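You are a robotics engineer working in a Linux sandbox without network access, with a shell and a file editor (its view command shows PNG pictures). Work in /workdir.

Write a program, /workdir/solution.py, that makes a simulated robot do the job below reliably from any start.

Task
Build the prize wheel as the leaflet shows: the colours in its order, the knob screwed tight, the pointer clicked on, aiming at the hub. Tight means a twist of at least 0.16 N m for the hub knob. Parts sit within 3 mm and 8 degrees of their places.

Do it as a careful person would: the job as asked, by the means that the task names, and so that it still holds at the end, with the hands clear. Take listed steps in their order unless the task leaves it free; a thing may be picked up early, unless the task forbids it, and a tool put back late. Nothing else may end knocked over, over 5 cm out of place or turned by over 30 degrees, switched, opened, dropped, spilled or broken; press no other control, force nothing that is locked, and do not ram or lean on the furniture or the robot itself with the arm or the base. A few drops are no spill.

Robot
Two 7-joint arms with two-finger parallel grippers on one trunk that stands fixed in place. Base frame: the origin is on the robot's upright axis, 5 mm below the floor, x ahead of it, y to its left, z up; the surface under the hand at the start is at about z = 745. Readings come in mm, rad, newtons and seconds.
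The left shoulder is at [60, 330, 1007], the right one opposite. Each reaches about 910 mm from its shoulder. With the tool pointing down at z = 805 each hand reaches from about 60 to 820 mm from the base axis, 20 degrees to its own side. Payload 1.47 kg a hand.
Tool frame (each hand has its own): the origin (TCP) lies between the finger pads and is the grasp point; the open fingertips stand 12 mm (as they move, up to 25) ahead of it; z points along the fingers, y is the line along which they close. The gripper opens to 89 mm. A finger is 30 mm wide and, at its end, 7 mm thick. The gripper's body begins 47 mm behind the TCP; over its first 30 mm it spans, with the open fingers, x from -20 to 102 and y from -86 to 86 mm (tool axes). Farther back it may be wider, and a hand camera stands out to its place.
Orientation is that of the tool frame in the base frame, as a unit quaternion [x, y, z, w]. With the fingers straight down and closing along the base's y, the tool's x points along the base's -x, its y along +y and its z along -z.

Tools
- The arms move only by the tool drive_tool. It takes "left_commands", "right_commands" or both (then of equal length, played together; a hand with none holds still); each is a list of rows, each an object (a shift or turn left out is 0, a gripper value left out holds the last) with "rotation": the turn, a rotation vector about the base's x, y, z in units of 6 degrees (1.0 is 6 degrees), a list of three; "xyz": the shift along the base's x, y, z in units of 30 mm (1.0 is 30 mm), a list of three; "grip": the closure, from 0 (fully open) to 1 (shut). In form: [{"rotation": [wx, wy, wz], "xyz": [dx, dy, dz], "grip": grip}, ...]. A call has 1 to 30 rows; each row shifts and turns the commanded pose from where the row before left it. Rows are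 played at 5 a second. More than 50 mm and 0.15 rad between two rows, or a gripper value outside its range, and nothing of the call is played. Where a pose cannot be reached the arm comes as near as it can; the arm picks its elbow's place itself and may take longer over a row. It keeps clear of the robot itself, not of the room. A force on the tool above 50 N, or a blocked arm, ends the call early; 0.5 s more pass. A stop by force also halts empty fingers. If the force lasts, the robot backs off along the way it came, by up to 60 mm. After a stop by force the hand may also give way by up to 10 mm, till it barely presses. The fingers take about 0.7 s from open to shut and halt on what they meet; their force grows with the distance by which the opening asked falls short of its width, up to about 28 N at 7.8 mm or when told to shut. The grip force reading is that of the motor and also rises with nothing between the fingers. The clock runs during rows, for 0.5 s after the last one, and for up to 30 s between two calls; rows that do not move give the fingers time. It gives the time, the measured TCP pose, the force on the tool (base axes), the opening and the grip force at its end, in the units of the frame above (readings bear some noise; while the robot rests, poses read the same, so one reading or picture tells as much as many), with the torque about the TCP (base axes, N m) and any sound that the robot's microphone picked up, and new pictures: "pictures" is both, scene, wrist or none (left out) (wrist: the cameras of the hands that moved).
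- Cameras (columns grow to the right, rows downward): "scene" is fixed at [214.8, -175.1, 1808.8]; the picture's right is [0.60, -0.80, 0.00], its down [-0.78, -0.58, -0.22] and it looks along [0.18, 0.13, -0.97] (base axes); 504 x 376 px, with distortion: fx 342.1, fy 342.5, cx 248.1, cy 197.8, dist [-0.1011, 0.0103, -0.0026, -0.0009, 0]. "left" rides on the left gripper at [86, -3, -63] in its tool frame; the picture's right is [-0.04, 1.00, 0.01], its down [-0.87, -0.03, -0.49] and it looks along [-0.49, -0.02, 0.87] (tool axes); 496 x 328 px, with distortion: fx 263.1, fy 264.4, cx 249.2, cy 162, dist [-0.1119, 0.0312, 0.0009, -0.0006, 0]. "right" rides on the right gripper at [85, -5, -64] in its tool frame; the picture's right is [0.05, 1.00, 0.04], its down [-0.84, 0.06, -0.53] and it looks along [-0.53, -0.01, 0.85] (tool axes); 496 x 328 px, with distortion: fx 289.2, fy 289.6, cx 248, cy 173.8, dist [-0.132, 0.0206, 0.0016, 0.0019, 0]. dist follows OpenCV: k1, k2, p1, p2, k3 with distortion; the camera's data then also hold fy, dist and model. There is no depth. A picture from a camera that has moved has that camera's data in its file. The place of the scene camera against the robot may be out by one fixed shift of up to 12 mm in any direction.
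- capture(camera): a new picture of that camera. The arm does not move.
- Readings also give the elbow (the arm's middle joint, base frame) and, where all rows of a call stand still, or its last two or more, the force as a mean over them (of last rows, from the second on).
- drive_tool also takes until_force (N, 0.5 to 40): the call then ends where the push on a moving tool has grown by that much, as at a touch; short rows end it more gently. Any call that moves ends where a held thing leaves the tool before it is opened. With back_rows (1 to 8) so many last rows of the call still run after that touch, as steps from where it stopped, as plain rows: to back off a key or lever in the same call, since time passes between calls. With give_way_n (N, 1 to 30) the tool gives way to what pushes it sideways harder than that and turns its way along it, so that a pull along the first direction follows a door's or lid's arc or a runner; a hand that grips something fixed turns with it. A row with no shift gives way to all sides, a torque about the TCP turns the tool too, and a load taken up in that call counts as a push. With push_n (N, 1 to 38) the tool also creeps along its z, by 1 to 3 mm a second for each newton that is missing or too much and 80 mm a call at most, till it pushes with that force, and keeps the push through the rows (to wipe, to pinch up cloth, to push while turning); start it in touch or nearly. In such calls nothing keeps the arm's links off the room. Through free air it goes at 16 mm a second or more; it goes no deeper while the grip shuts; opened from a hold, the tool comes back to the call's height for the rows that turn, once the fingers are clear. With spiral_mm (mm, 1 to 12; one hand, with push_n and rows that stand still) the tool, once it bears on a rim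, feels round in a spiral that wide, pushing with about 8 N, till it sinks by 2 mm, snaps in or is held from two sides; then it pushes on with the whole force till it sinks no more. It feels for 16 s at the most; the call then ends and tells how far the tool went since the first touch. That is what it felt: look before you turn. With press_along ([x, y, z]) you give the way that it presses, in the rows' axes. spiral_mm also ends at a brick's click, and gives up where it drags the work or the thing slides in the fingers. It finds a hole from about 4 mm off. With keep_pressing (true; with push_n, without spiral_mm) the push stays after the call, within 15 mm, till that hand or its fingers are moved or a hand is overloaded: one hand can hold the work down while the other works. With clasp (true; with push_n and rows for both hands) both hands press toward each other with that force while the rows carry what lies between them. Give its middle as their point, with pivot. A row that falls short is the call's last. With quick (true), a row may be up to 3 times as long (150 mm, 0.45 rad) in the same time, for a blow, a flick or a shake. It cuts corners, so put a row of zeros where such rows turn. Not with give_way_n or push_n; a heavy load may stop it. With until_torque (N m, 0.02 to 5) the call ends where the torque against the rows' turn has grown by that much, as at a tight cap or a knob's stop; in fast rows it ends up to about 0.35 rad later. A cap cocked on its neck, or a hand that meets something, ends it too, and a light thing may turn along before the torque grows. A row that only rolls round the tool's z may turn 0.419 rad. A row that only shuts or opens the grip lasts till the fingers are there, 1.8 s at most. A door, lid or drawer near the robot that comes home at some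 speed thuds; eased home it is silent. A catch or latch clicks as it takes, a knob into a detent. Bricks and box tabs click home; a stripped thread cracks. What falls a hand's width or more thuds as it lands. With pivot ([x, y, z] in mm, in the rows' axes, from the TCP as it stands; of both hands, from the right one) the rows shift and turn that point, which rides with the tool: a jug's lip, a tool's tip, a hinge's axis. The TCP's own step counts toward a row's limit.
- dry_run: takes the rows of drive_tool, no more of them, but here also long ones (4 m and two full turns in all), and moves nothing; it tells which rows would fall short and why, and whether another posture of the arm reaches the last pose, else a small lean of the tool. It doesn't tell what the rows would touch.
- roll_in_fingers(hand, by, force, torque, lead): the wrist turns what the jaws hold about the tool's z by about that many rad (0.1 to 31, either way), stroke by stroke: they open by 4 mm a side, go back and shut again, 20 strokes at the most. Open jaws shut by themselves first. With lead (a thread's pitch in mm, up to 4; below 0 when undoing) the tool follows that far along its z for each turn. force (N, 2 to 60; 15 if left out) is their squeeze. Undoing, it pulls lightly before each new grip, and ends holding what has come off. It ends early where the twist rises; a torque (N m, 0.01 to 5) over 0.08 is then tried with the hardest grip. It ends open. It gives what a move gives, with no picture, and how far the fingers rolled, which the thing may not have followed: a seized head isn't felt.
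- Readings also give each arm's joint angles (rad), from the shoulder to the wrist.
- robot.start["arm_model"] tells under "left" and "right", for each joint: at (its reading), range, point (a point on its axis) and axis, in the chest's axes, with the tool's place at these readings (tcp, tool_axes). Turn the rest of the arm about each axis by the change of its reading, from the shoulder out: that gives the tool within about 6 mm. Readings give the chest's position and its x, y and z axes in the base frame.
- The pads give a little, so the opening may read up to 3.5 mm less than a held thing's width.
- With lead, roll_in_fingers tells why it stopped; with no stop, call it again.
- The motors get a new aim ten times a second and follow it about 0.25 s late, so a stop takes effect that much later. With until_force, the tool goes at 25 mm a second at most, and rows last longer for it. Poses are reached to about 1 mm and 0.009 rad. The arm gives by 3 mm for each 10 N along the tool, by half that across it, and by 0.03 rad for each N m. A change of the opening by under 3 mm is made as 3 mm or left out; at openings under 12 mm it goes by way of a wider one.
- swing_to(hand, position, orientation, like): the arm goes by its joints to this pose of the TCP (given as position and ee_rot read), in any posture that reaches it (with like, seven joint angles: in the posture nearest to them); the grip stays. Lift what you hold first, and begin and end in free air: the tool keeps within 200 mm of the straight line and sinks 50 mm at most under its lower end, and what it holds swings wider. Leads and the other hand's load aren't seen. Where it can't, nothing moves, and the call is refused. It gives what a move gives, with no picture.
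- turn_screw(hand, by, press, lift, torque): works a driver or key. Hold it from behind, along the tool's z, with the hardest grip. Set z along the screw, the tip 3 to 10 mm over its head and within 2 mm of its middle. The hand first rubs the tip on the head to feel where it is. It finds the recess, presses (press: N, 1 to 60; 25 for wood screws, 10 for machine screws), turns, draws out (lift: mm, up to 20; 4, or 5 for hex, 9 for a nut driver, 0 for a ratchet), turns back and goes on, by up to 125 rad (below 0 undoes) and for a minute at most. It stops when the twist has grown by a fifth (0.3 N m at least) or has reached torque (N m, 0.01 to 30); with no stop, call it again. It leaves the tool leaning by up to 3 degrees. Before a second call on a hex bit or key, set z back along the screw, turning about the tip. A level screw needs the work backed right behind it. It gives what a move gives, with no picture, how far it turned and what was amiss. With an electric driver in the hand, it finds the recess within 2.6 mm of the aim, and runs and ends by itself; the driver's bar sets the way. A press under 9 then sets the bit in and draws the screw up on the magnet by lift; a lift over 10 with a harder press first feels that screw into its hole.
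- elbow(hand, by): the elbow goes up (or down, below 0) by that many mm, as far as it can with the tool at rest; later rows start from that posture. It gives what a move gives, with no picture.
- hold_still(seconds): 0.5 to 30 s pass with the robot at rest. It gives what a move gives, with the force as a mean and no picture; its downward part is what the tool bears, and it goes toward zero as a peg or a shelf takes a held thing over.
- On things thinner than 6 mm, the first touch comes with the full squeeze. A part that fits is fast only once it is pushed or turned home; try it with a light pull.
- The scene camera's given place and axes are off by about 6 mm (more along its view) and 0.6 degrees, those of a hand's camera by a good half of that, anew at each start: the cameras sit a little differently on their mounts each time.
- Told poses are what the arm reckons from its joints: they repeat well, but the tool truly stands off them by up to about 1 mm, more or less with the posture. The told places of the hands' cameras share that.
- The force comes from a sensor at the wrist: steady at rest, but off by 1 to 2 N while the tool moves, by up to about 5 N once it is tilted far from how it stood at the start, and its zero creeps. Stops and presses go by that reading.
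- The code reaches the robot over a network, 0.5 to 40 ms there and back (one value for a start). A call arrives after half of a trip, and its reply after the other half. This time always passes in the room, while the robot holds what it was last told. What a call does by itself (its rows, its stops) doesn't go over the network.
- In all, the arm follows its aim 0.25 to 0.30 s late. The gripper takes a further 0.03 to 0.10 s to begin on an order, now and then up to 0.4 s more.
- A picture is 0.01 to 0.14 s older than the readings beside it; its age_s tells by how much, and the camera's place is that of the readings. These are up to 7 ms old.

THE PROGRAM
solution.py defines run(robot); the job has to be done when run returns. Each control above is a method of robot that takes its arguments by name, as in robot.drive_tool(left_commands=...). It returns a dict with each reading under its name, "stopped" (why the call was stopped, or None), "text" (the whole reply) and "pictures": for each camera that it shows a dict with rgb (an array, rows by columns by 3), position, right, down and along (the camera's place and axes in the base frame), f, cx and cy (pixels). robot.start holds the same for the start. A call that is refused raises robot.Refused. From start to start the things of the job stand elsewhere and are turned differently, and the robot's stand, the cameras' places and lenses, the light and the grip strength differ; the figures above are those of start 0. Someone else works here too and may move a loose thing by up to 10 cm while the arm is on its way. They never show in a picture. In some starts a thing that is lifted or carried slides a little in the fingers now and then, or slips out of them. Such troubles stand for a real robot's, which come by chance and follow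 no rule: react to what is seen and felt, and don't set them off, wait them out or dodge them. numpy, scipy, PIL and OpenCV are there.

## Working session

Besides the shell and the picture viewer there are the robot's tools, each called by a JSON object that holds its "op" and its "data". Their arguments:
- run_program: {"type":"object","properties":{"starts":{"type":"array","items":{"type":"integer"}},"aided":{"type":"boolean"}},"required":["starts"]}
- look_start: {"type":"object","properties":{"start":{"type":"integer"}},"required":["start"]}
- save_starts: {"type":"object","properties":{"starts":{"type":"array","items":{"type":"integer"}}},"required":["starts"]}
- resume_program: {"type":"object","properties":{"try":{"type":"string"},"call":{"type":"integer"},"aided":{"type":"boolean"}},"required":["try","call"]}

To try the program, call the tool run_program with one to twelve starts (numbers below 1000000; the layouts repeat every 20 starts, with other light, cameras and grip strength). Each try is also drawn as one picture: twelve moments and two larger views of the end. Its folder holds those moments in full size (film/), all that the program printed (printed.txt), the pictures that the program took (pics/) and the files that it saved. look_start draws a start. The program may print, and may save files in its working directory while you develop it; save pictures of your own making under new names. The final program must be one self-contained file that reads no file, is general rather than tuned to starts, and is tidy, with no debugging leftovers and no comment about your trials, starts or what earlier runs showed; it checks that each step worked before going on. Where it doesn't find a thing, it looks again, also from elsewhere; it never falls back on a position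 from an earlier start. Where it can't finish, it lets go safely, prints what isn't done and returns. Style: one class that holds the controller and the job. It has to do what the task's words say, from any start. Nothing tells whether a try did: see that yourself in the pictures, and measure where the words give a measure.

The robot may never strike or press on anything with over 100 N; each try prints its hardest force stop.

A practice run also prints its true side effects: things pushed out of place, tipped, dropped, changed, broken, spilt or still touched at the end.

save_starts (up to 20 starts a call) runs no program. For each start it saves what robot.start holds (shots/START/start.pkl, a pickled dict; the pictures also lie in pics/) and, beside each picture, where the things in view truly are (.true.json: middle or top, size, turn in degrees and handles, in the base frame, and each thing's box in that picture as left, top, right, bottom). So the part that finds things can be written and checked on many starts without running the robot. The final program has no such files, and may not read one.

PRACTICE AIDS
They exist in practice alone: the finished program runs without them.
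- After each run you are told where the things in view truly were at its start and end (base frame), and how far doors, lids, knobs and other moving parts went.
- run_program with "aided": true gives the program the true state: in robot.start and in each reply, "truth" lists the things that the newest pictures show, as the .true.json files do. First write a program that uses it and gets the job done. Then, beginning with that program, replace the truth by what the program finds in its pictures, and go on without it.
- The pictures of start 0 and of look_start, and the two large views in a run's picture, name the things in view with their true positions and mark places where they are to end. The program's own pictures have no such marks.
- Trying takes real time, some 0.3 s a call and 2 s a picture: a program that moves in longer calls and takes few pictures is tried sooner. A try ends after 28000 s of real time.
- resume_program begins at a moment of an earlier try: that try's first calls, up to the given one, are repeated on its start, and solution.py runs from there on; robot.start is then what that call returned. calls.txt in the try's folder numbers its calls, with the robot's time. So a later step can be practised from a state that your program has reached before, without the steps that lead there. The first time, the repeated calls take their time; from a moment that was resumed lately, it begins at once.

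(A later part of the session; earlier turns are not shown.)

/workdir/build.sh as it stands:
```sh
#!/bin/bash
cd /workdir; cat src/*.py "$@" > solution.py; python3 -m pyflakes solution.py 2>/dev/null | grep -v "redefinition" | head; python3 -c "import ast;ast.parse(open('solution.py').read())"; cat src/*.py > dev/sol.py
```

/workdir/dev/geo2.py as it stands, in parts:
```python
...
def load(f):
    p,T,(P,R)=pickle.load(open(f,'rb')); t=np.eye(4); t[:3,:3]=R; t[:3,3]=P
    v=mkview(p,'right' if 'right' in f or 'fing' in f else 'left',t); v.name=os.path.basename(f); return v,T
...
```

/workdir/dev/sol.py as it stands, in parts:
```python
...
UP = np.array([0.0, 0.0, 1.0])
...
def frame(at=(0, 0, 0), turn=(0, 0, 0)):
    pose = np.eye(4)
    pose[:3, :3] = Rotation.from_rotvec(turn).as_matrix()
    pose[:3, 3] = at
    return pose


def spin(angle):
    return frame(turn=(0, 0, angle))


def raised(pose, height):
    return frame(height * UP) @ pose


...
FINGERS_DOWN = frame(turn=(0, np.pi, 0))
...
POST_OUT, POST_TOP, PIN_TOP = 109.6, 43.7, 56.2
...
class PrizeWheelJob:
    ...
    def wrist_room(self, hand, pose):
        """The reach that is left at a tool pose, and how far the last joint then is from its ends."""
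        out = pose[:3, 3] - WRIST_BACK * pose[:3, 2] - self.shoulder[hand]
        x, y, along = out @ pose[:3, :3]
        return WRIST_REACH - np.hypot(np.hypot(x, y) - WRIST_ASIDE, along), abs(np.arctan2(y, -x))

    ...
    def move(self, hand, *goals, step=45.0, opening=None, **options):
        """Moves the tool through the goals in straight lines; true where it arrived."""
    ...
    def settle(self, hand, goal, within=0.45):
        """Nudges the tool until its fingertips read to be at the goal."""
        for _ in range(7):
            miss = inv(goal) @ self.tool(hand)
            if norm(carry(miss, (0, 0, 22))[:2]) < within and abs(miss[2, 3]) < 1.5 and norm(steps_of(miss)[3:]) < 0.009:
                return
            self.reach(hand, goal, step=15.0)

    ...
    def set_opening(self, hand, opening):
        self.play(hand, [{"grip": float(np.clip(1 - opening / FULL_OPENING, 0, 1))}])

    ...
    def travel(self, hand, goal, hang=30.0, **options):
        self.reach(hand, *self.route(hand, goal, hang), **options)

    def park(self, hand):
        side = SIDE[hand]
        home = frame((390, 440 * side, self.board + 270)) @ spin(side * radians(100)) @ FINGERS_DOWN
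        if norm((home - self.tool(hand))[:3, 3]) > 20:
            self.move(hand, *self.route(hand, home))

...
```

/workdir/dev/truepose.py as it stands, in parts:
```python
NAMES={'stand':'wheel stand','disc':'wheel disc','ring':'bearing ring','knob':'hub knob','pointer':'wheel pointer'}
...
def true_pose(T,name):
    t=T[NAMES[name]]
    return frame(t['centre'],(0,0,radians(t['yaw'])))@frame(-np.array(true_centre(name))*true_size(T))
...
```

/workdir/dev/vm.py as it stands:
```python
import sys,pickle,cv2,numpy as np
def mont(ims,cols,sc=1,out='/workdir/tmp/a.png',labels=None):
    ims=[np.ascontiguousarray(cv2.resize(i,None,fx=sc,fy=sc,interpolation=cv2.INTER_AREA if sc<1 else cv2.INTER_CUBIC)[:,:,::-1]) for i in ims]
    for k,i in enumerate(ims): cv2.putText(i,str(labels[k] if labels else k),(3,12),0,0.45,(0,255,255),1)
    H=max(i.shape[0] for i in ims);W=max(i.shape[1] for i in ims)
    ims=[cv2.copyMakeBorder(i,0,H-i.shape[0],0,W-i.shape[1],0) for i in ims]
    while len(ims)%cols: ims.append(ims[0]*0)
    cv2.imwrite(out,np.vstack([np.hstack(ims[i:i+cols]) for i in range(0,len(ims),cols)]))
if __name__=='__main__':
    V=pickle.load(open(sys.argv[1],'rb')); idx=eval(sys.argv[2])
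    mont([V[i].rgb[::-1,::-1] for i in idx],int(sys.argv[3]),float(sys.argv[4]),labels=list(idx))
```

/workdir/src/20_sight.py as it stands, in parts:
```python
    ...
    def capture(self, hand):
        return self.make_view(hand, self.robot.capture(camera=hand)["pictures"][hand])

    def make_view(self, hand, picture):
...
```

```bash
cd /workdir && cat src/10_move.py src/20_sight.py src/99_run.py
```

```text
    # ------------------------------------------------------------------ moving

    def tool(self, hand):
        return frame(self.now[hand + "_position"], Rotation.from_quat(self.now[hand + "_ee_rot"]).as_rotvec())

    def opening(self, hand):
        return self.now[hand + "_grip_width"]

    def wrist_room(self, hand, pose):
        """The reach that is left at a tool pose, and how far the last joint then is from its ends."""
        out = pose[:3, 3] - WRIST_BACK * pose[:3, 2] - self.shoulder[hand]
        x, y, along = out @ pose[:3, :3]
        return WRIST_REACH - np.hypot(np.hypot(x, y) - WRIST_ASIDE, along), abs(np.arctan2(y, -x))

    def coordinates(self, hand, pose, last_joint=0.0):
        """Position, lean and yaw of a tool pose; the yaw is wound the way the last joint allows."""
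        upright = pose @ FINGERS_DOWN
        lean, yaw = tipping(upright[:3, 2]), yaw_of(upright)
        x, y, _ = (pose[:3, 3] - self.shoulder[hand]) @ upright[:3, :3]
        heading = bearing(pose[:3, 3] - self.shoulder[hand])
        middle = heading + wrap(yaw + np.arctan2(y, x) - heading) + SIDE[hand] * (np.pi + last_joint)
        return np.r_[pose[:3, 3], lean, middle + wrap(yaw - middle)]

    def rows_through(self, hand, goals, step):
        rows, last = [], self.aim[hand]
        here = self.coordinates(hand, last, self.now[hand + "_joint angles"][6])
        for goal in goals:
            way = self.coordinates(hand, goal) - here
            count = int(max(norm(way[:3]) / step, (norm(way[3:6]) + abs(way[6])) / 0.145)) + 1
            for _ in range(count):
                here = here + way / count
                pose = frame(here[:3], here[3:6]) @ spin(here[6]) @ FINGERS_DOWN
                turn = steps_of(pose @ inv(last))[3:]
                rows.append({"xyz": ((pose - last)[:3, 3] / 30).tolist(), "rotation": (turn / radians(6)).tolist()})
                last = pose
        return rows

    def play(self, hand, rows, **options):
        """Plays rows on one hand; false where the robot stopped them."""
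        for first in range(0, len(rows), 30):
            self.now = self.robot.drive_tool(**{hand + "_commands": rows[first:first + 30]}, **options)
            if self.now["stopped"]:
                return False
        return True

    def move(self, hand, *goals, step=45.0, opening=None, **options):
        """Moves the tool through the goals in straight lines; true where it arrived."""
        rows = self.rows_through(hand, goals, step) + [{"xyz": [0, 0, 0]}]
        if opening is not None:
            rows[0]["grip"] = float(np.clip(1 - opening / FULL_OPENING, 0, 1))
        played = self.play(hand, rows, **options)
        miss = steps_of(inv(goals[-1]) @ self.tool(hand))
        arrived = played and norm(miss[:3]) < 3 and norm(miss[3:]) < radians(1.5)
        self.aim[hand] = goals[-1] @ frame(0.4 * miss[:3], 0.4 * miss[3:]) if arrived else self.tool(hand)
        return arrived

    def settle(self, hand, goal, within=0.45):
        """Nudges the tool until its fingertips read to be at the goal."""
        for _ in range(7):
            miss = inv(goal) @ self.tool(hand)
            if norm(carry(miss, (0, 0, 22))[:2]) < within and abs(miss[2, 3]) < 1.5 and norm(steps_of(miss)[3:]) < 0.009:
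                return
            self.reach(hand, goal, step=15.0)

    def reach(self, hand, *goals, **options):
        if not self.move(hand, *goals, **options):
            raise RuntimeError(f"the {hand} hand did not arrive ({self.now['stopped'] or 'out of reach'})")

    def set_opening(self, hand, opening):
        self.play(hand, [{"grip": float(np.clip(1 - opening / FULL_OPENING, 0, 1))}])

    def route(self, hand, goal, hang=30.0):
        """Way points up, over everything on the table and down; hang is what sticks out below the TCP."""
        here, level = self.aim[hand], self.board + 84 * self.size + 12 + hang
        if norm((goal - here)[:2, 3]) < 25 and norm(steps_of(inv(here) @ goal)[3:]) < 0.2:
            return [goal]
        return [raised(pose, level - pose[2, 3]) for pose in (here, goal) if pose[2, 3] < level] + [goal]

    def travel(self, hand, goal, hang=30.0, **options):
        self.reach(hand, *self.route(hand, goal, hang), **options)

    def park(self, hand):
        side = SIDE[hand]
        home = frame((390, 440 * side, self.board + 270)) @ spin(side * radians(100)) @ FINGERS_DOWN
        if norm((home - self.tool(hand))[:3, 3]) > 20:
            self.move(hand, *self.route(hand, home))

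    # ------------------------------------------------------------------ cameras

    def capture(self, hand):
        return self.make_view(hand, self.robot.capture(camera=hand)["pictures"][hand])

    def make_view(self, hand, picture):
        axes = Rotation.from_matrix(np.array([picture["right"], picture["down"], picture["along"]]).T)
        told = frame(picture["position"], axes.as_rotvec())
        self.mounts[hand].append(steps_of(inv(self.tool(hand)) @ told))
        return Record(hand=hand, told=told, tool=self.tool(hand), opening=self.opening(hand),
                      focal=np.array([picture["f"], picture.get("fy", picture["f"])]),
                      centre=np.array([picture["cx"], picture["cy"]]),
                      distortion=np.array(picture.get("dist", np.zeros(5)), float), rgb=picture["rgb"])

    def mount(self, hand):
        """The hand camera's pose in the tool frame."""
        mean = np.mean(self.mounts[hand], axis=0)
        return frame(mean[:3], mean[3:]) @ self.camera_error[hand]

    def eye(self, view):
        return view.told @ self.camera_error[view.hand]

    @staticmethod
    def lens(view, points):
        """Pixels of points that are given in the camera's frame."""
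        depth = np.maximum(points[..., 2], 1.0)
        x, y = points[..., 0] / depth, points[..., 1] / depth
        k1, k2, p1, p2, k3 = view.distortion
        r = x * x + y * y
        gain = 1 + r * (k1 + r * (k2 + r * k3))
        bent = np.stack([x * gain + 2 * p1 * x * y + p2 * (r + 2 * x * x),
                         y * gain + p1 * (r + 2 * y * y) + 2 * p2 * x * y], -1)
        return np.where((r < 2.4)[..., None], bent * view.focal + view.centre, -99.0)

    def project(self, view, points):
        return self.lens(view, carry(inv(self.eye(view)), points))

    @staticmethod
    def in_frame(view, pixels, border=3):
        return ((pixels > border) & (pixels < np.array(view.rgb.shape[1::-1]) - 1 - border)).all(-1)

    @staticmethod
    def finger_blocks(opening, margin):
        """Each finger's thin end, its thicker root and its links as ranges of the tool's x, y and z."""
        tip, inner = fingertip(opening), opening / 2
        parts = [(9.0, 7.0, tip - 8, tip), (15.0, 7.0, tip - 22, tip - 6), (15.0, 15.0, tip - 48, tip - 20),
                 (17.0, 36.0, tip - 80, tip - 46)]
        return [((-wide - margin, wide + margin), sorted((side * (inner - margin), side * (inner + thick + margin))),
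                 (back - margin, front + margin)) for side in (1, -1) for wide, thick, back, front in parts]

    def open_sight(self, view, margin=2.0):
        """A mask of the pixels that the hand's own fingers leave free."""
        mask = np.ones(view.rgb.shape[:2], np.uint8)
        for ranges in self.finger_blocks(view.opening, margin):
            pixels = self.project(view, carry(view.tool, block(*ranges)))
            pixels = pixels[(pixels != -99).all(1)]
            if len(pixels) > 2:
                cv2.fillConvexPoly(mask, cv2.convexHull(np.round(pixels).astype(np.int32)), 0)
        return mask

    def flatten(self, view, plane, xs, ys):
        """The picture as it falls on a grid in a plane's x and y, and where it is valid."""
        pixels = self.project(view, carry(plane, np.stack([*np.meshgrid(xs, ys), np.zeros((len(ys), len(xs)))], -1)))
        valid = self.in_frame(view, pixels, 1) & (sample(self.open_sight(view, 5.0), pixels) > 0)
        return sample(view.rgb.astype(np.float32), pixels), valid


def run(robot):
    PrizeWheelJob(robot).run()
```

```bash
cd /workdir && cat dev/v0.py dev/geo.py dev/data.py dev/truepose.py; nproc; free -g
```

```text
import numpy as np, cv2, pickle
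from types import SimpleNamespace as Record
from scipy.spatial import ConvexHull
from scipy.spatial.transform import Rotation
inv=np.linalg.inv
def frame(at=(0,0,0),turn=(0,0,0)):
    T=np.eye(4); T[:3,:3]=Rotation.from_rotvec(turn).as_matrix(); T[:3,3]=at; return T
def apply(T,p): return np.asarray(p)@T[:3,:3].T+T[:3,3]
def lathe(profile,at=(0,0),n=32):
    a=np.arange(n)*2*np.pi/n
    return np.array([[at[0]+r*np.cos(t),at[1]+r*np.sin(t),z] for r,z in profile for t in a])
def prism(poly,z0,z1): return np.array([[x,y,z] for x,y in poly for z in (z0,z1)],float)
def shape(solids,marks=(),gap=2.0):
    rows=[];planes=[]
    def add(a,b,n1,n2,k):
        L=np.linalg.norm(b-a); m=max(1,int(round(L/gap)))
        for t in (np.arange(m)+.5)/m: rows.append(np.r_[a+t*(b-a),(b-a)/L,n1,n2,k,L/m])
    for k,pts in enumerate(solids):
        h=ConvexHull(pts); planes.append(np.unique(h.equations.round(6),axis=0))
        for i,nb in enumerate(h.neighbors):
            for c,j in enumerate(nb):
                if j>i and h.equations[i,:3]@h.equations[j,:3]<1-1e-6:
                    a,b=pts[np.delete(h.simplices[i],c)]; add(a,b,h.equations[i,:3],h.equations[j,:3],k)
    for k,pts in enumerate(marks):
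        for a,b in zip(pts,np.roll(pts,-1,0)): add(a,b,[0,0,1],[0,0,1],-1-k)
    r=np.array(rows)
    return Record(at=r[:,:3],along=r[:,3:6],n1=r[:,6:9],n2=r[:,9:12],solid=r[:,12].astype(int),length=r[:,13],planes=planes,
                  sharp=((r[:,6:9]*r[:,9:12]).sum(1)<0.85)|(r[:,12]<0))
def hidden(planes,pts,eye,grow=-0.15):
    out=np.zeros(len(pts),bool)
    for e in planes:
        a=pts@e[:,:3].T+e[:,3]-grow; b=e[:,:3]@eye+e[:,3]-grow
        d=a-b
        t=a/np.where(abs(d)<1e-9,1e-9,d)
        out|=np.where(d>=0,t,0).max(1).clip(0)<np.where(d<0,t,1).min(1).clip(max=1)
    return out
def mkview(p,hand,tool=None,w=88.7):
    T=np.eye(4); T[:3,:3]=Rotation.from_matrix(np.array([p['right'],p['down'],p['along']]).T).as_matrix(); T[:3,3]=p['position']
    return Record(hand=hand,told=T,f=np.array([p['f'],p['fy']]),c=np.array([p['cx'],p['cy']]),dist=np.array(p['dist']),rgb=p['rgb'],
                  img=cv2.GaussianBlur(p['rgb'].astype(np.float32),(0,0),0.6),tool=tool,width=w)
def pix(v,q):
    x,y=q[...,0]/q[...,2],q[...,1]/q[...,2]; r=x*x+y*y; k1,k2,p1,p2,k3=v.dist
    g=1+r*(k1+r*(k2+r*k3))
    uv=np.stack([x*g+2*p1*x*y+p2*(r+2*x*x),y*g+p1*(r+2*y*y)+2*p2*x*y],-1)*v.f+v.c
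    uv[(q[...,2]<5)|(r>3)]=-99
    return uv
def sample(img,uv):
    uv=uv.astype(np.float32); return cv2.remap(img,uv[...,0],uv[...,1],cv2.INTER_LINEAR,borderMode=cv2.BORDER_REPLICATE)
def visible(sh,M,v,cam,occ=()):
    eye=apply(inv(M),cam[:3,3]); d=eye-sh.at
    f1=(sh.n1*d).sum(1)>0; f2=(sh.n2*d).sum(1)>0
    i=np.flatnonzero((f1^f2)|(f1&f2&sh.sharp))
    uv=pix(v,apply(inv(cam)@M,sh.at[i])); i=i[(uv>3).all(1)&(uv<np.array(v.rgb.shape[1::-1])-4).all(1)]
    i=i[~hidden(sh.planes,sh.at[i],eye)]
    for pl,O,g in occ: i=i[~hidden(pl,apply(inv(O)@M,sh.at[i]),apply(inv(O),cam[:3,3]),g)]
    return i
def measure(sh,i,M,v,cam,reach):
    A=inv(cam)@M; q=apply(A,sh.at[i]); uv=pix(v,q)
    J=np.stack([(pix(v,q+e*.01)-uv)/.01 for e in np.eye(3)],-1)
    t=np.einsum('nij,nj->ni',J,sh.along[i]@A[:3,:3].T); t/=np.linalg.norm(t,axis=1)[:,None]; n=t[:,::-1]*[1,-1]
    s=np.arange(-reach-1,reach+1.01,.5)
    line=uv[:,None]+s[None,:,None]*n[:,None]
    prof=sum(sample(v.img,line+k*t[:,None]) for k in (-1.5,0,1.5))/3
    g=np.linalg.norm(prof[:,2:]-prof[:,:-2],axis=2); s=s[2:-2]
    l,m,r=g[:,:-2],g[:,1:-1],g[:,2:]
    sc=np.where((m>=l)&(m>r),m*np.exp(-.5*(s/reach*1.6)**2),0); k=sc.argmax(1); a=np.arange(len(k))
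    l,m,r=l[a,k],m[a,k],r[a,k]
    off=s[k]+.25*(l-r)/np.minimum(l-2*m+r,-1e-6)
    w=np.clip((m-2.5)/5,0,1)*(sc[a,k]>0)
    return q,np.einsum('ni,nij->nj',n,J),np.where(w>0,off,0),w,uv,n
import sys,glob,os; sys.path.insert(0,'/workdir/dev')
from v0 import *
np.set_printoptions(precision=2,suppress=True,linewidth=170)
exec(open('/workdir/dev/shapes0.py').read())
D='/workdir/runs/006_start3/'
def load(f):
    p,T,(P,R)=pickle.load(open(f,'rb')); t=np.eye(4); t[:3,:3]=R; t[:3,3]=P
    v=mkview(p,'right' if 'right' in f or 'fing' in f else 'left',t); v.name=os.path.basename(f); return v,T
names=dict(stand='wheel stand',disc='wheel disc',ring='bearing ring',knob='hub knob',pointer='wheel pointer',red='red prize wedge')
off=dict(stand=26,pointer=-10.5,red=0)
objs=[];V=[]
for k,n in names.items():
    vs=[]
    for f in sorted(glob.glob(D+k+'_*.pkl')):
        v,T=load(f); v.id=len(V); V.append(v); vs.append(v)
    t=T[n]; M=frame(t['centre'][:2]+[758],[0,0,np.radians(t['yaw'])])@frame([0,-off.get(k,0),0])
    if k=='red': M=M@frame([0,-50,0])
    objs.append(Record(k=k,sh=SH['wedge' if k=='red' else k],M=M,M0=M.copy(),vs=vs))
fix={'left':np.eye(4),'right':np.eye(4)}
if os.path.exists('tmp/fix.pkl'):
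    fix,Ms=pickle.load(open('tmp/fix.pkl','rb'))
    for o,M in zip(objs,Ms): o.M=M
FB=[shape([prism([(-17,s*42),(17,s*42),(17,s*62),(-17,s*62)],-60,14)]).planes[0] for s in (1,-1)]
ve=np.zeros((len(V),3))
def cam(v): return frame(ve[v.id])@v.told@fix[v.hand]
for reach in ([12,12,12,10,10,10,8,8,6,6,5,5,4,4] if not os.path.exists('tmp/fix.pkl') else [])+[3,3,2.5,2,2]:
    N=12+6*len(objs)+3*len(V); H=np.zeros((N,N)); b=np.zeros(N); G={}
    for oi,o in enumerate(objs):
        for v in o.vs:
            C=cam(v); i=visible(o.sh,o.M,v,C,[(FB,v.tool,0)]); q,g,e,w,uv,n=measure(o.sh,i,o.M,v,C,reach)
            v.dbg=(uv,n,e,w)
            w0=w; w=w/(1+(e/(reach*.35))**2)
            A=inv(C)@o.M; go=g@A[:3,:3]
            J=np.zeros((len(i),N)); h=6*(v.hand=='right')
            J[:,h:h+3]=-g; J[:,h+3:h+6]=-np.cross(q,g)
            J[:,12+6*oi:15+6*oi]=go; J[:,15+6*oi:18+6*oi]=np.cross(o.sh.at[i],go)
            k=12+6*len(objs)+3*v.id; J[:,k:k+3]=-g@C[:3,:3].T
            w=w*min(1,150/len(i)); H+=J.T@(J*w[:,None]); b+=J.T@(w*e)
            for j,gg,ee,ww in zip(i,go,e,w0):
                p=o.sh.at[j]; c=CEN.get((o.k,o.sh.solid[j]),(0,0)); t=o.sh.along[j]
                if c is None:
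                    nn=o.sh.n1[j]+o.sh.n2[j]; u=np.r_[nn[:2],0]; u/=np.linalg.norm(u)+1e-9
                    key=(o.k,int(o.sh.solid[j]),'dir%d'%(round(np.degrees(np.arctan2(u[1],abs(u[0])))/30)*30),'side' if abs(t[2])>.3 else '%.0f'%p[2])
                else:
                    u=np.r_[p[:2]-c,0]; r=np.linalg.norm(u); u/=r
                    key=(o.k,int(o.sh.solid[j]),'r%.0f'%r,'side' if abs(t[2])>.1 else '%.1f'%p[2])
                G.setdefault(key,[]).append([gg@u,gg[2],ee,ww])
    pr=np.zeros(N); x0=np.zeros(N)
    for h,k in (('left',0),('right',6)): pr[k:k+6]=[3,3,3,.006,.006,.006]; x0[k:k+6]=np.r_[fix[h][:3,3],Rotation.from_matrix(fix[h][:3,:3]).as_rotvec()]
    for oi,o in enumerate(objs):
        d=inv(o.M0)@o.M; pr[12+6*oi:18+6*oi]=[3,3,.02,.0005,.0005,.05]; x0[12+6*oi:18+6*oi]=np.r_[d[:3,3],Rotation.from_matrix(d[:3,:3]).as_rotvec()]
    pr[12+6*len(objs):]=.15; x0[12+6*len(objs):]=ve.ravel()
    x=np.linalg.solve(H+np.diag(pr**-2.),b-x0/pr**2)
    for h,k in (('left',0),('right',6)): fix[h]=fix[h]@frame(x[k:k+3],x[k+3:k+6])
    for oi,o in enumerate(objs): o.M=o.M@frame(x[12+6*oi:15+6*oi],x[15+6*oi:18+6*oi])
    ve+=x[12+6*len(objs):].reshape(-1,3)
pickle.dump((fix,[o.M for o in objs]),open('tmp/fix.pkl','wb'))
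for h in fix: print(h,fix[h][:3,3],Rotation.from_matrix(fix[h][:3,:3]).as_rotvec(degrees=True))
print('view err',ve.std(0),[(o.k,(inv(o.M0)@o.M)[:2,3]) for o in objs])
print([(v.name[:-4],ve[v.id].round(1).tolist()) for v in V if np.linalg.norm(ve[v.id])>.9]); last=None
for key in sorted(G):
    a=np.array(G[key]); w=a[:,3].copy()
    if len(a)<8 or (key[0]=='disc' and key[1]>3): continue
    for _ in range(6):
        x=np.linalg.solve((a[:,:2]*w[:,None]).T@a[:,:2]+np.eye(2),(a[:,:2]*w[:,None]).T@a[:,2]); r=a[:,2]-a[:,:2]@x; w=a[:,3]/(1+(r/.5)**2)
    if key[:2]!=last: print('\n',key[:2],end=' '); last=key[:2]
    print('%s z%s: %+.1f %+.1f (%d%%)'%(key[2],key[3],x[0],x[1],100*w.mean()),end=' | ')
ims=[]
for o in objs:
    for v in (o.vs[0],o.vs[-1] if o.k!='stand' else o.vs[5]):
        uv,n,e,w=v.dbg; lo=uv.min(0)-8; hi=uv.max(0)+8; z=min(480/(hi-lo)[0],400/(hi-lo)[1])
        im=cv2.warpAffine(v.rgb[:,:,::-1],np.array([[z,0,-z*lo[0]],[0,z,-z*lo[1]]]),(480,400),flags=cv2.INTER_CUBIC)
        im=(255*(im/255)**.7).astype(np.uint8)
        for p in (uv-lo)*z: cv2.circle(im,tuple(np.round(p).astype(int)),1,(255,255,0),-1)
        ims.append(im[::-1,::-1])
cv2.imwrite('tmp/a.png',np.vstack([np.hstack(ims[i:i+4]) for i in range(0,12,4)]))
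import sys,glob,pickle,os
sys.path.insert(0,'/workdir/dev')
from sol import *
from vm import mont
np.set_printoptions(precision=2,suppress=True,linewidth=170)
cv2.setNumThreads(1)
exec(open('/workdir/dev/truepose.py').read())
def runs(sel=None):
    for d in sorted(glob.glob('/workdir/runs/01[01]_*')+['/workdir/runs/009_start22'],key=lambda d:int(d.split('start')[1])):
        s=int(d.split('start')[1])
        if sel is None or s in sel: yield s,pickle.load(open(d+'/views.pkl','rb'))
def job(s):
    r=Record(start=pickle.load(open(f'/workdir/shots/{s%60}/start.pkl','rb')))
    j=PrizeWheelJob(r)
    for h in SIDE: j.make_view(h,r.start['pictures'][h])
    return j
NAMES={'stand':'wheel stand','disc':'wheel disc','ring':'bearing ring','knob':'hub knob','pointer':'wheel pointer'}
NAMES.update({c:c+' prize wedge' for c in ('red','orange','yellow','green','blue','purple')})
def true_size(T): return (T['wheel disc']['size'][0]/176+T['wheel stand']['size'][1]/191.5)/2
def true_centre(name):
    return {'stand':(0,26.1,36),'disc':(0,0,15.4),'ring':(0,0,5.9),'knob':(0,0,10.7),'pointer':(0,-10.2,8.6)}.get(name,(0,-21,13.1))
def true_pose(T,name):
    t=T[NAMES[name]]
    return frame(t['centre'],(0,0,radians(t['yaw'])))@frame(-np.array(true_centre(name))*true_size(T))
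def true_leaflet(T):
    L=T['wheel leaflet']; return frame(L['centre'][:2]+[L['foot_top_z'][0]],(0,0,radians(L['yaw']+90)))@frame((-95*L['size'][0]/396,0,0))
def true_error(T,name,pose):
    t=T[NAMES[name]]; per={'disc':60,'ring':1e-6,'knob':1e-6}.get(name,360)
    return np.r_[carry(pose,np.array(true_centre(name))*true_size(T))-t['centre'],wrap(np.degrees(bearing(pose[:3,0]))-t['yaw'],per),np.degrees(tilt_of(pose))-t['tilt']]
2
               total        used        free      shared  buff/cache   available
Mem:               3           0           3           0           0           3
Swap:              0           0           0
```

```bash
cd /workdir && cat dev/base.py dev/e4.py dev/collect.py dev/vm.py; cat runs/008_start3/calls.txt | tail -12; ls runs/008_start3 runs/008_start3/film; cat tmp/col.py; python3 -c "
import json
print(json.dumps(json.load(open('shots/3/pics/000_scene.true.json')))[:3500])"
```

```text
import numpy as np, cv2, pickle
from scipy.spatial.transform import Rotation as Rot
DOWN=np.array([[-1.,0,0],[0,1,0],[0,0,-1]])
def Rz(a): return Rot.from_rotvec([0,0,np.radians(a)]).as_matrix()
def Ry(a): return Rot.from_rotvec([0,np.radians(a),0]).as_matrix()
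def Rx(a): return Rot.from_rotvec([np.radians(a),0,0]).as_matrix()
class B:
    def __init__(s,robot):
        s.r=robot; s.st=robot.start; s.n=0
        s.T={}
        s.upd(robot.start)
        s.cam={}
        for h in ('left','right'):
            p=robot.start.get('pictures',{}).get(h) or robot.capture(camera=h)['pictures'][h]
            P,R=s.pose(h)
            s.cam[h]=(R.T@(p['position']-P), R.T@np.array([p['right'],p['down'],p['along']]).T)
    def upd(s,r):
        if 'left_position' in r: s.st=r
        t=r.get('truth')
        if t:
            if isinstance(t,dict): t=t.get('things',t)
            for x in t: s.T[x['name']]=x
        return r
    def pose(s,h): return np.array(s.st[h+'_position'],float), Rot.from_quat(s.st[h+'_ee_rot']).as_matrix()
    def rows(s,h,P=None,R=None,grip=None,step=40,n=None):
        p,r=s.pose(h)
        d=np.zeros(3) if P is None else np.array(P,float)-p
        w=np.zeros(3) if R is None else Rot.from_matrix(R@r.T).as_rotvec()
        n=n or int(max(1,np.ceil(np.linalg.norm(d)/step),np.ceil(np.linalg.norm(w)/0.13)))
        row={'xyz':list(d/n/30),'rotation':list(np.degrees(w)/n/6)}
        if grip is not None: row['grip']=grip
        return [dict(row) for _ in range(n)]
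    def move(s,h,P=None,R=None,grip=None,step=40,n=None,still=0,**k):
        rows=s.rows(h,P,R,grip,step,n)+[{'xyz':[0,0,0]}]*still
        for i in range(0,len(rows),30):
            r=s.upd(s.r.drive_tool(**{h+'_commands':rows[i:i+30]},**k))
            if r['stopped']: break
        return r
    def rel(s,h,d,**k): return s.move(h,s.pose(h)[0]+np.array(d,float),**k)
    def grip(s,h,w): return s.upd(s.r.drive_tool(**{h+'_commands':[{'grip':float(np.clip(1-w/89,0,1))}]}))
    def say(s,h,tag=''):
        r=s.st
        extra=[l[:110] for l in r['text'].split('\n') if not l.startswith(('left_','right_','chest','t:','truth','pictures','left joints','right joints'))]
        print(tag,'t',r['t'],r[h+'_position'],np.round(Rot.from_matrix(s.pose(h)[1]@DOWN.T).as_rotvec(degrees=True),1),'F',r[h+'_force'],'M',r[h+'_torque'],'w',r[h+'_grip_width'],r[h+'_grip_force'],extra)
    def shot(s,h,name):
        r=s.upd(s.r.capture(camera=h)); p=r['pictures'][h]
        pickle.dump((p,dict(s.T),s.pose(h) if h!='scene' else None),open(name+'.pkl','wb'))
        cv2.imwrite(name+'.png',p['rgb'][:,:,::-1])
        return p
    def look(s,h,T,R,dist):
        c,C=s.cam[h]
        cp=np.array(T)-dist*(R@C[:,2])
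        return s.move(h,cp-R@c,R)
def run(robot):
    b=B(robot); h='left'
    def tr(*ns):
        b.upd(robot.capture(camera='scene'))
        print('   ',[(n,b.T[n]['centre'],b.T[n]['yaw'],b.T[n]['tilt'],b.T[n]['foot_top_z']) for n in ns])
    def step(d,n=1,w=(0,0,0)):
        p,R=b.pose(h); b.upd(robot.drive_tool(left_commands=[{'xyz':list(np.array(d)/30/n),'rotation':list(np.array(w)/6/n)}]*n)); q,R2=b.pose(h)
        print(d,w,'->',np.round(q-p,1),np.round(Rot.from_matrix(R2@R.T).as_rotvec(degrees=True),1))
    step([0,0,60],3)
    for d in [[0,0,0],[.5,0,0],[.5,0,0],[-.5,0,0],[-.5,0,0],[0,.3,0],[0,.3,0],[0,0,-5],[0,0,-5],[0,0,-5],[0,0,-.5]]: step(d)
    tr('hub knob')
    S=b.T['wheel stand']; ax=np.array(S['centre'])-Rz(S['yaw'])@[0,26,0]; z0=758
    c=np.array(b.T['hub knob']['centre']);R=Rz(90)@DOWN
    b.move(h,[c[0],c[1],900],R,grip=1-50/89); b.move(h,[c[0],c[1],z0+4+24.5+25],R); b.move(h,[c[0],c[1],z0+4+24.5],R,until_force=4)
    b.grip(h,0); b.say(h,'grip'); b.move(h,[c[0],c[1],900],R); b.say(h,'lift')
    R=Rz(200)@DOWN
    b.move(h,[ax[0],ax[1],900],R); b.move(h,[ax[0],ax[1],830+28.5+6],R); b.move(h,[ax[0],ax[1],830+28.5+5],R); b.shot(h,'knob_over'); b.say(h)
    b.rel(h,[0,0,-25],until_force=4,step=2); b.say(h,'knob down'); b.shot(h,'knob_down'); tr('hub knob')
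    for i in range(4):
        r=b.upd(robot.roll_in_fingers(hand=h,by=6.28 if i==0 else 25,force=25,torque=0.2,lead=1.25)); b.say(h,'roll'); b.shot(h,f'knob_roll{i}'); tr('hub knob','wheel disc','wheel stand')
        if r['stopped']: print(r['stopped']); break

import pickle
def run(robot):
    j=PrizeWheelJob(robot); T={}; out=[]
    def upd(r):
        for x in r.get('truth') or []: T[x['name']]=x
    upd(robot.start)
    for h in SIDE: j.make_view(h,robot.start['pictures'][h])
    def shot(h,tag,name=None):
        r=robot.capture(camera=h); upd(r); v=j.make_view(h,r['pictures'][h]); v.tag=tag; v.name=name; v.truth=dict(T); v.q=j.now[h+'_joint angles']; out.append(v)
    def go(h,g,**k):
        if not j.move(h,*j.route(h,g),**k):
            t=[l for l in j.now['text'].split('\n') if 'short by' in l or 'stopped' in l]
            log.append(f"{h} {np.round(j.coordinates(h,g),2)} room {np.round(j.wrist_room(h,g),2)} {j.now[h+'_joint angles']} {t}")
    log=[]
    def aimcam(h,R,P,d,row=0.0):
        m=j.mount(h); C=R@m; ray=C[:3,:3]@[0,row,1]; ray/=norm(ray)
        return frame(np.array(P)-d*ray-C[:3,3])@R
    for h in SIDE: j.park(h)
    def ok(h,g):
        r,a=j.wrist_room(h,g)
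        if r<8 or a<radians(20): return False
        L=T.get('wheel leaflet')
        F=frame(L['centre'][:2]+[L['foot_top_z'][0]],(0,0,radians(L['yaw']+90)))@frame((-95,0,0))
        p=carry(inv(F)@g,np.r_[block((-45,115),(-60,60),(-40,-130)),block((-16,16),(-30,30),(25,))])
        return not ((abs(p[:,1])<230)&(p[:,2]<280)&(p[:,0]>p[:,2]*.577-15)).any()
    def best(h,P,d,want,row=-.05):
        hd=bearing(np.array(P)-j.shoulder[h]); c=[]
        for lean in (0,10,20,30):
            for y in range(0,360,15):
                R=spin(hd)@frame(turn=(0,-radians(lean),0))@spin(radians(y))@FINGERS_DOWN
                g=aimcam(h,R,P,d,row)
                if ok(h,g): c.append((lean*2+abs(np.degrees(wrap(radians(y-want)))),len(c),g))
        return min(c)[2] if c else None
    for h,st in (('left',[(400,380),(600,440),(600,200),(400,120)]),('right',[(400,-340),(600,-360),(600,-130),(400,-90)])):
        s=SIDE[h]
        for x,y in st:
            R=spin(s*np.pi/2)@frame(turn=(0,radians(20),0))@FINGERS_DOWN
            go(h,aimcam(h,R,(x,y,750),375)); shot(h,'survey')
        if h=='left':
            go(h,aimcam(h,spin(radians(5))@frame(turn=(0,radians(-22),0))@FINGERS_DOWN,(740,60,830),470)); shot(h,'leaf_far')
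        j.park(h)
    for h in SIDE:
        s=SIDE[h]
        L=T['wheel leaflet']; F=frame(L['centre'][:2]+[L['foot_top_z'][0]],(0,0,radians(L['yaw']+90)))@frame((-95,0,0))
        if h=='left':
            go(h,aimcam(h,spin(radians(L['yaw']+95))@frame(turn=(0,radians(-20),0))@FINGERS_DOWN,carry(F,(22,-30,38)),230)); shot(h,'leaf')
        S=T['wheel stand']; ax=carry(frame(S['centre'],(0,0,radians(S['yaw']))),(0,-27,-5))
        hd=bearing(ax-j.shoulder[h])
        for y,lean in ((35,(0,12,0)),(125,(20*s,-5,0)),(215,(0,-20,0)),(305,(-20*s,-5,0))):
            R=spin(hd)@frame(turn=radians(lean))@spin(radians(y*s))@FINGERS_DOWN
            go(h,aimcam(h,R,ax,200,-.1)); shot(h,'calib')
        for n in (['bearing ring','wheel disc','hub knob','wheel pointer'] if s>0 else [n for n in T if 'wedge' in n]):
            for want,d in ((100,190),(30,150)):
                g=best(h,T[n]['centre'],d+30*('disc' in n),want*s)
                if g is None: log.append('none '+n); continue
                go(h,g,opening=89); shot(h,'close',n)
        j.park(h)
    pickle.dump(out,open('views.pkl','wb')); open('log.txt','w').write('\n'.join(log)+'\n')
import sys,pickle,cv2,numpy as np
def mont(ims,cols,sc=1,out='/workdir/tmp/a.png',labels=None):
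    ims=[np.ascontiguousarray(cv2.resize(i,None,fx=sc,fy=sc,interpolation=cv2.INTER_AREA if sc<1 else cv2.INTER_CUBIC)[:,:,::-1]) for i in ims]
    for k,i in enumerate(ims): cv2.putText(i,str(labels[k] if labels else k),(3,12),0,0.45,(0,255,255),1)
    H=max(i.shape[0] for i in ims);W=max(i.shape[1] for i in ims)
    ims=[cv2.copyMakeBorder(i,0,H-i.shape[0],0,W-i.shape[1],0) for i in ims]
    while len(ims)%cols: ims.append(ims[0]*0)
    cv2.imwrite(out,np.vstack([np.hstack(ims[i:i+cols]) for i in range(0,len(ims),cols)]))
if __name__=='__main__':
    V=pickle.load(open(sys.argv[1],'rb')); idx=eval(sys.argv[2])
    mont([V[i].rgb[::-1,::-1] for i in idx],int(sys.argv[3]),float(sys.argv[4]),labels=list(idx))
71 96.7 s roll_in_fingers
72 96.7 s capture
73 96.7 s capture
74 159.9 s roll_in_fingers
75 159.9 s capture
76 159.9 s capture
77 223.0 s roll_in_fingers
78 223.0 s capture
79 223.1 s capture
80 246.2 s roll_in_fingers
81 246.2 s capture
82 246.2 s capture
runs/008_start3:
calls.txt
film
film.png
knob_down.pkl
knob_down.png
knob_over.pkl
knob_over.png
knob_roll0.pkl
knob_roll0.png
knob_roll1.pkl
knob_roll1.png
knob_roll2.pkl
knob_roll2.png
knob_roll3.pkl
knob_roll3.png
pics
printed.txt
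solution.py

runs/008_start3/film:
00_0s.png
01_12s.png
02_23s.png
03_39s.png
04_49s.png
05_61s.png
06_68s.png
07_77s.png
08_97s.png
09_223s.png
10_246s.png
11_246s.png
from data import *
pts={'stand':(40,0,17),'disc':(0,50,5.5),'ring':(11,0,12),'knob':(0,0,10),'pointer':(0,0,10)}
C={};crops=[];lab=[]
for s,V in runs():
    j=job(s)
    for h in SIDE:
        loc={}
        for v in V:
            if v.hand!=h or v.tag not in('survey','close','calib'): continue
            T=v.truth if v.tag!='survey' else V[9].truth
            m=j.open_sight(v,6)
            def get(P):
                uv=j.project(v,P)
                if j.in_frame(v,uv,6) and m[int(uv[1]),int(uv[0])] and (j.eye(v)[2,3]-P[2])/norm(j.eye(v)[:3,3]-P)>.7:
                    return np.median(v.rgb[int(uv[1])-1:int(uv[1])+2,int(uv[0])-1:int(uv[0])+2].reshape(-1,3),0)
            for n in NAMES:
                if NAMES[n] not in T: continue
                c=get(carry(true_pose(T,n),pts.get(n,(22,-3,9))))
                if c is not None: loc.setdefault(n,[]).append(c)
            B=T['wheel parts board']; F=frame(B['centre'],(0,0,radians(B['yaw'])))
            for n,ps in (('board',[(x,y,5) for x in (-250,-150,150,250) for y in (-80,0,80)]),('table',[(400,0,-5),(-400,0,-5),(300,190,-5),(-300,190,-5)])):
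                for p in ps:
                    c=get(carry(F,p))
                    if c is not None: loc.setdefault(n,[]).append(c)
        for n in loc: C.setdefault(n,[]).append((s,h,np.median(loc[n],0),np.median(loc['board'],0),np.median(loc['stand'],0)))
    v=V[9]; F=true_leaflet(v.truth)@frame(turn=(0,radians(-60),0))@spin(-np.pi/2)
    im,_=j.flatten(v,F,np.arange(-150,150),np.arange(180,0,-1)); crops.append(im.astype(np.uint8)); lab.append(s)
mont(crops,7,0.9,labels=lab)
f=lambda c:np.r_[np.log((c[0]+8)/(c[1]+8)),np.log((c[1]+8)/(c[2]+8)),np.log(c.max()+8)]
for n,L in C.items():
    a=np.array([f(c) for s,h,c,b,g in L]); r=np.array([f(c)-(f(b)+f(g))/2 for s,h,c,b,g in L])
    print('%-8s'%n,len(L),a.mean(0),a.std(0),'| rel',r.mean(0),r.std(0),r.min(0),r.max(0))
{"time_s": 0.0, "things": [{"name": "wheel stand", "centre": [402.0, 121.0, 794.0], "size": [140.0, 192.0, 72.0], "yaw": 4.0, "tilt": 0, "foot_top_z": [758.0, 830.0], "box": [254, 176, 311, 231]}, {"name": "bearing ring", "centre": [563.0, 429.0, 764.0], "size": [33.0, 31.0, 12.0], "yaw": -46.0, "tilt": 0, "foot_top_z": [758.0, 770.0], "box": [130, 252, 146, 266]}, {"name": "wheel disc", "centre": [394.0, 348.0, 773.0], "size": [176.0, 176.0, 31.0], "yaw": -63.0, "tilt": 0, "foot_top_z": [758.0, 789.0], "box": [183, 235, 270, 307]}, {"name": "blue prize wedge", "centre": [265.0, -40.0, 769.0], "size": [80.0, 65.0, 26.0], "yaw": 72.0, "tilt": 13, "foot_top_z": [746.0, 791.0], "box": [343, 177, 371, 200]}, {"name": "purple prize wedge", "centre": [550.0, -99.0, 771.0], "size": [80.0, 65.0, 26.0], "yaw": 73.0, "tilt": 0, "foot_top_z": [758.0, 784.0], "box": [261, 134, 286, 151]}, {"name": "yellow prize wedge", "centre": [298.0, -275.0, 761.0], "size": [80.0, 65.0, 26.0], "yaw": -7.0, "tilt": 0, "foot_top_z":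 [748.0, 774.0], "box": [358, 135, 383, 152]}, {"name": "orange prize wedge", "centre": [603.0, -173.0, 765.0], "size": [80.0, 65.0, 26.0], "yaw": -178.0, "tilt": 10, "foot_top_z": [743.0, 787.0], "box": [261, 119, 283, 133]}, {"name": "green prize wedge", "centre": [419.0, -262.0, 766.0], "size": [80.0, 65.0, 26.0], "yaw": -44.0, "tilt": 11, "foot_top_z": [743.0, 789.0], "box": [322, 123, 345, 138]}, {"name": "red prize wedge", "centre": [411.0, -70.0, 771.0], "size": [80.0, 65.0, 26.0], "yaw": -41.0, "tilt": 0, "foot_top_z": [758.0, 784.0], "box": [296, 154, 322, 174]}, {"name": "hub knob", "centre": [526.0, 317.0, 769.0], "size": [29.0, 28.0, 21.0], "yaw": 99.0, "tilt": 0, "foot_top_z": [758.0, 779.0], "box": [179, 226, 192, 240]}, {"name": "wheel pointer", "centre": [547.0, 230.0, 767.0], "size": [17.0, 38.0, 17.0], "yaw": 86.0, "tilt": 0, "foot_top_z": [758.0, 775.0], "box": [196, 202, 209, 213]}, {"name": "wheel parts board", "centre": [427.0, 106.0, 753.0], "size": [683.0, 295.0, 10.0], "yaw": -91.0, "tilt": 0, "foot_top_z": [748.0, 758.0], "box": [129, 121, 377, 335]}, {"name": "wheel leaflet", "centre": [744.0, 176.0, 873.0], "size": [396.0, 182.0, 250.0], "yaw": -94.0, "tilt": 0, "foot_top_z": [748.0, 998.0], "box": [52, 54, 229, 230]}]}
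```

View /workdir/start0/pics/000_scene.png

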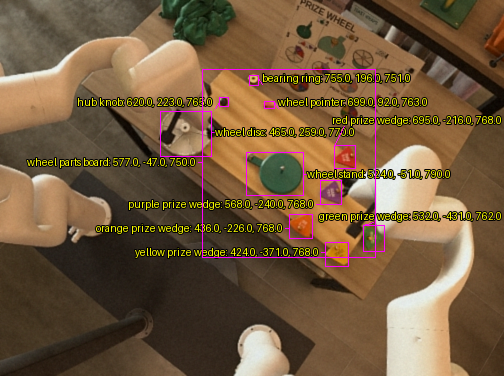

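```bash
cd /workdir && cat > src/30_fit.py <<'EOF'
    # ------------------------------------------------------------------ fitting edges

    @staticmethod
    def make_shape(solids, rims=(), gap=2.0):
        """Points along a part's edges with the faces that meet there, and its solids' planes."""
        rows, planes = [], []

        def add_edge(start, end, face, other_face, sharp):
            count = max(1, round(norm(end - start) / gap))
            for share in (np.arange(count) + 0.5) / count:
                rows.append(np.r_[start + share * (end - start), (end - start) / count, face, other_face, sharp])

        for corners in solids:
            hull = ConvexHull(corners)
            planes.append(np.unique(hull.equations.round(6), axis=0))
            for facet, neighbours in enumerate(hull.neighbors):
                for corner, neighbour in enumerate(neighbours):
                    face, other_face = hull.equations[[facet, neighbour], :3]
                    if neighbour > facet and face @ other_face < 1 - 1e-6:
                        ends = corners[np.delete(hull.simplices[facet], corner)]
                        add_edge(*ends, face, other_face, face @ other_face < 0.85)
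        for rim in rims:
            for start, end in zip(rim, np.roll(rim, -1, 0)):
                add_edge(start, end, UP, UP, True)
        rows = np.array(rows)
        return Record(at=rows[:, :3], along=rows[:, 3:6], face=rows[:, 6:9], other_face=rows[:, 9:12],
                      sharp=rows[:, 12] > 0, planes=planes, solids=solids, corners=np.concatenate(solids + list(rims)))

EOF
cat > dev/aid.py <<'EOF'

import pickle
np.set_printoptions(precision=1,suppress=True,linewidth=170)
EOF
cat dev/truepose.py >> dev/aid.py
cat >> dev/aid.py <<'EOF'
class Aid(PrizeWheelJob):
    def __init__(s,robot):
        super().__init__(robot); s.T={}; s.out=[]
    def upd(s,r):
        for x in r.get('truth') or []: s.T[x['name']]=x
    def tr(s,*ns,cam='scene'):
        s.upd(s.robot.capture(camera=cam))
        if ns: print('   ',[(n,s.T[NAMES[n]]['centre'],s.T[NAMES[n]]['yaw'],s.T[NAMES[n]]['tilt'],s.T[NAMES[n]]['foot_top_z']) for n in ns])
    def shot(s,h,*ns):
        r=s.robot.capture(camera=h); s.upd(r); v=s.make_view(h,r['pictures'][h]); v.truth=dict(s.T); s.out.append(v); pickle.dump(s.out,open('views.pkl','wb'))
        if ns: print('   #',len(s.out)-1,[(n,s.T[NAMES[n]]['centre'],s.T[NAMES[n]]['yaw'],s.T[NAMES[n]]['tilt'],s.T[NAMES[n]]['foot_top_z']) for n in ns])
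    def say(s,h,tag=''):
        r=s.now
        extra=[l[:160] for l in r['text'].split('\n') if not l.startswith(('left_','right_','chest','t:','truth','pictures','left joints','right joints'))]
        print(tag,r[h+'_position'],'F',r[h+'_force'],'M',r[h+'_torque'],'w',r[h+'_grip_width'],extra)
EOF
cat > dev/e5.py <<'EOF'
def run(robot):
    j=Aid(robot); j.size=1.0; j.board=758
    j.move('left',raised(j.aim['left'],60)); j.shot('left'); j.park('left'); j.park('right'); j.tr('disc','stand','red','purple','pointer')
    h='right'
    for n,k,off in (('red',0,(0,0)),('purple',1,(2.0,0)),('yellow',3,(0,-2.5))):
        j.shot(h); j.tr()
        W=true_pose(j.T,n); g=frame(W[:3,3]+[0,0,11.5+25])@spin(radians(-100))@FINGERS_DOWN
        j.travel(h,raised(g,30),opening=34); j.move(h,g,until_force=4); j.set_opening(h,0); j.say(h,'grip'); j.shot(h,n)
        D=true_pose(j.T,'disc'); 
        best=None
        for kk in range(6):
            P=D@spin(radians(60*kk))@frame((0,71.5,5.5)); G=P@inv(W)@g
            if kk==k: best=G
        print(j.wrist_room(h,best))
        j.travel(h,raised(best,12)); j.settle(h,raised(best,12)); j.shot(h,n)
        j.move(h,raised(best,-3),step=3,until_force=5); j.say(h,'down %s'%best[:3,3]); j.shot(h,n,'disc')
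        j.set_opening(h,30); j.move(h,raised(j.aim[h],60)); j.say(h,'up'); j.shot(h,n,'disc','stand')
    j.park(h); h='left'; j.tr('pointer')
    W=true_pose(j.T,'pointer'); S=true_pose(j.T,'stand'); P=S@frame((0,POST_OUT,POST_TOP))
    for a in (90,270):
        g=W@frame((0,0,3+25))@spin(radians(a))@FINGERS_DOWN; G=P@inv(W)@g
        print(a,j.wrist_room(h,g),j.wrist_room(h,G))
        if min(j.wrist_room(h,g)[1],j.wrist_room(h,G)[1])>.25: break
    j.travel(h,raised(g,30),opening=40); j.move(h,g,until_force=4); j.set_opening(h,0); j.say(h,'grip'); j.shot(h,'pointer')
    j.travel(h,raised(G,18)); j.settle(h,raised(G,18)); j.shot(h,'pointer')
    for f in (3,8,14,22,30,38):
        j.move(h,raised(G,-14),step=2,until_force=f if f==3 else 7); j.say(h,'down %s'%G[:3,3]); j.shot(h,'pointer')
    j.set_opening(h,36); j.move(h,raised(j.aim[h],60)); j.shot(h,'pointer','stand','disc')
EOF
./build.sh dev/aid.py dev/e5.py
```

```text
(no output)
```

{"op": "resume_program", "data": {"try": "008_start3", "call": 82, "aided": true}}

```text
start 3: the program ran to its end; ended at 328 s after 75 calls; force stops 0; side effects: none; picture: runs/012_start3/film.png
truly, at the start (base frame, mm): wheel stand middle [402.0, 121.0, 794.0], turned 4.0 degrees; bearing ring middle [563.0, 429.0, 764.0], turned -46.0 degrees; wheel disc middle [394.0, 348.0, 773.0], turned -63.0 degrees; blue prize wedge middle [265.0, -40.0, 769.0], turned 72.0 degrees; purple prize wedge middle [550.0, -99.0, 771.0], turned 73.0 degrees; yellow prize wedge middle [298.0, -275.0, 761.0], turned -7.0 degrees; orange prize wedge middle [603.0, -173.0, 765.0], turned -178.0 degrees; green prize wedge middle [419.0, -262.0, 766.0], turned -44.0 degrees; red prize wedge middle [411.0,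 -70.0, 771.0], turned -41.0 degrees; hub knob middle [526.0, 317.0, 769.0], turned 99.0 degrees; wheel pointer middle [547.0, 230.0, 767.0], turned 86.0 degrees; wheel parts board middle [427.0, 106.0, 753.0], turned -91.0 degrees; wheel leaflet middle [744.0, 176.0, 873.0], turned -94.0 degrees
truly, at the end (base frame, mm): wheel stand middle [401.0, 122.0, 794.0], turned 2.0 degrees; wheel disc middle [403.0, 96.0, 802.0], turned -67.0 degrees; purple prize wedge middle [409.0, 147.0, 805.0], turned -7.0 degrees; yellow prize wedge middle [357.0, 76.0, 805.0], turned 113.0 degrees; green prize wedge middle [419.0, -263.0, 766.0], turned -45.0 degrees; red prize wedge middle [449.0, 116.0, 805.0], turned -67.0 degrees; hub knob middle [402.0, 96.0, 830.0], turned 80.0 degrees; wheel pointer middle [399.0, 194.0, 813.0], turned 3.0 degrees; wheel parts board middle [427.0, 106.0, 753.0], turned -91.0 degrees; wheel leaflet middle [744.0, 176.0, 873.0], turned -94.0 degrees
(np.float64(236.10052458920774), np.float64(3.0059062918453034)) (np.float64(355.27104832217987), np.float64(1.959022758471276))
grip [536.8, 231.0, 786.1] F [0.2, 0.6, 0.4] M [-0.09, 0.03, 0.0] w 17.2 []
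   # 16 [('pointer', [547.0, 230.0, 767.0], 86.0, 0, [758.0, 775.0])]
   # 17 [('pointer', [398.0, 195.0, 829.0], 2.0, 0, [820.0, 838.0])]
down [398.1 205.4 829.7] [398.4, 205.5, 840.8] F [0.1, 0.3, 0.2] M [-0.06, 0.05, 0.01] w 17.2 ["stopped in row 6 (left hand): the force on the tool changed by as much as was asked; the commanded pose now lies on the row's line, as far along as the tool got"]
   # 18 [('pointer', [399.0, 195.0, 822.0], 2.0, 0, [813.0, 830.0])]
down [398.1 205.4 829.7] [398.3, 205.3, 840.6] F [-0.3, 0.3, 0.9] M [-0.05, 0.03, 0.0] w 17.2 ["stopped in row 3 (left hand): the force on the tool changed by as much as was asked; the commanded pose now lies on the row's line, as far along as the tool got"]
   # 19 [('pointer', [398.0, 194.0, 821.0], 2.0, 0, [812.0, 830.0])]
down [398.1 205.4 829.7] [398.2, 205.1, 840.4] F [-0.5, 0.6, 0.6] M [-0.09, 0.07, 0.0] w 17.2 ["stopped in row 3 (left hand): the force on the tool changed by as much as was asked; the commanded pose now lies on the row's line, as far along as the tool got"]
   # 20 [('pointer', [398.0, 194.0, 821.0], 2.0, 0, [812.0, 830.0])]
down [398.1 205.4 829.7] [398.3, 204.7, 831.8] F [-0.4, 0.3, 1.0] M [-0.06, 0.07, 0.01] w 17.2 ["stopped in row 7 (left hand): the force on the tool changed by as much as was asked; the commanded pose now lies on the row's line, as far along as the tool got"]
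   # 21 [('pointer', [399.0, 194.0, 813.0], 2.0, 0, [804.0, 821.0])]
down [398.1 205.4 829.7] [398.3, 204.8, 831.8] F [-0.2, 0.4, 1.1] M [-0.04, 0.07, 0.01] w 17.2 ["stopped in row 3 (left hand): the force on the tool changed by as much as was asked; the commanded pose now lies on the row's line, as far along as the tool got"]
   # 22 [('pointer', [399.0, 194.0, 813.0], 2.0, 0, [804.0, 821.0])]
down [398.1 205.4 829.7] [398.3, 204.9, 831.8] F [-0.3, 0.6, 1.1] M [-0.08, 0.05, 0.01] w 17.2 ["stopped in row 3 (left hand): the force on the tool changed by as much as was asked; the commanded pose now lies on the row's line, as far along as the tool got"]
   # 23 [('pointer', [398.0, 194.0, 813.0], 2.0, 0, [804.0, 821.0])]
   # 24 [('pointer', [399.0, 194.0, 813.0], 3.0, 0, [804.0, 821.0]), ('stand', [401.0, 122.0, 794.0], 2.0, 0, [758.0, 830.0]), ('disc', [403.0, 96.0, 802.0], -67.0, 0, [787.0, 818.0])]
```

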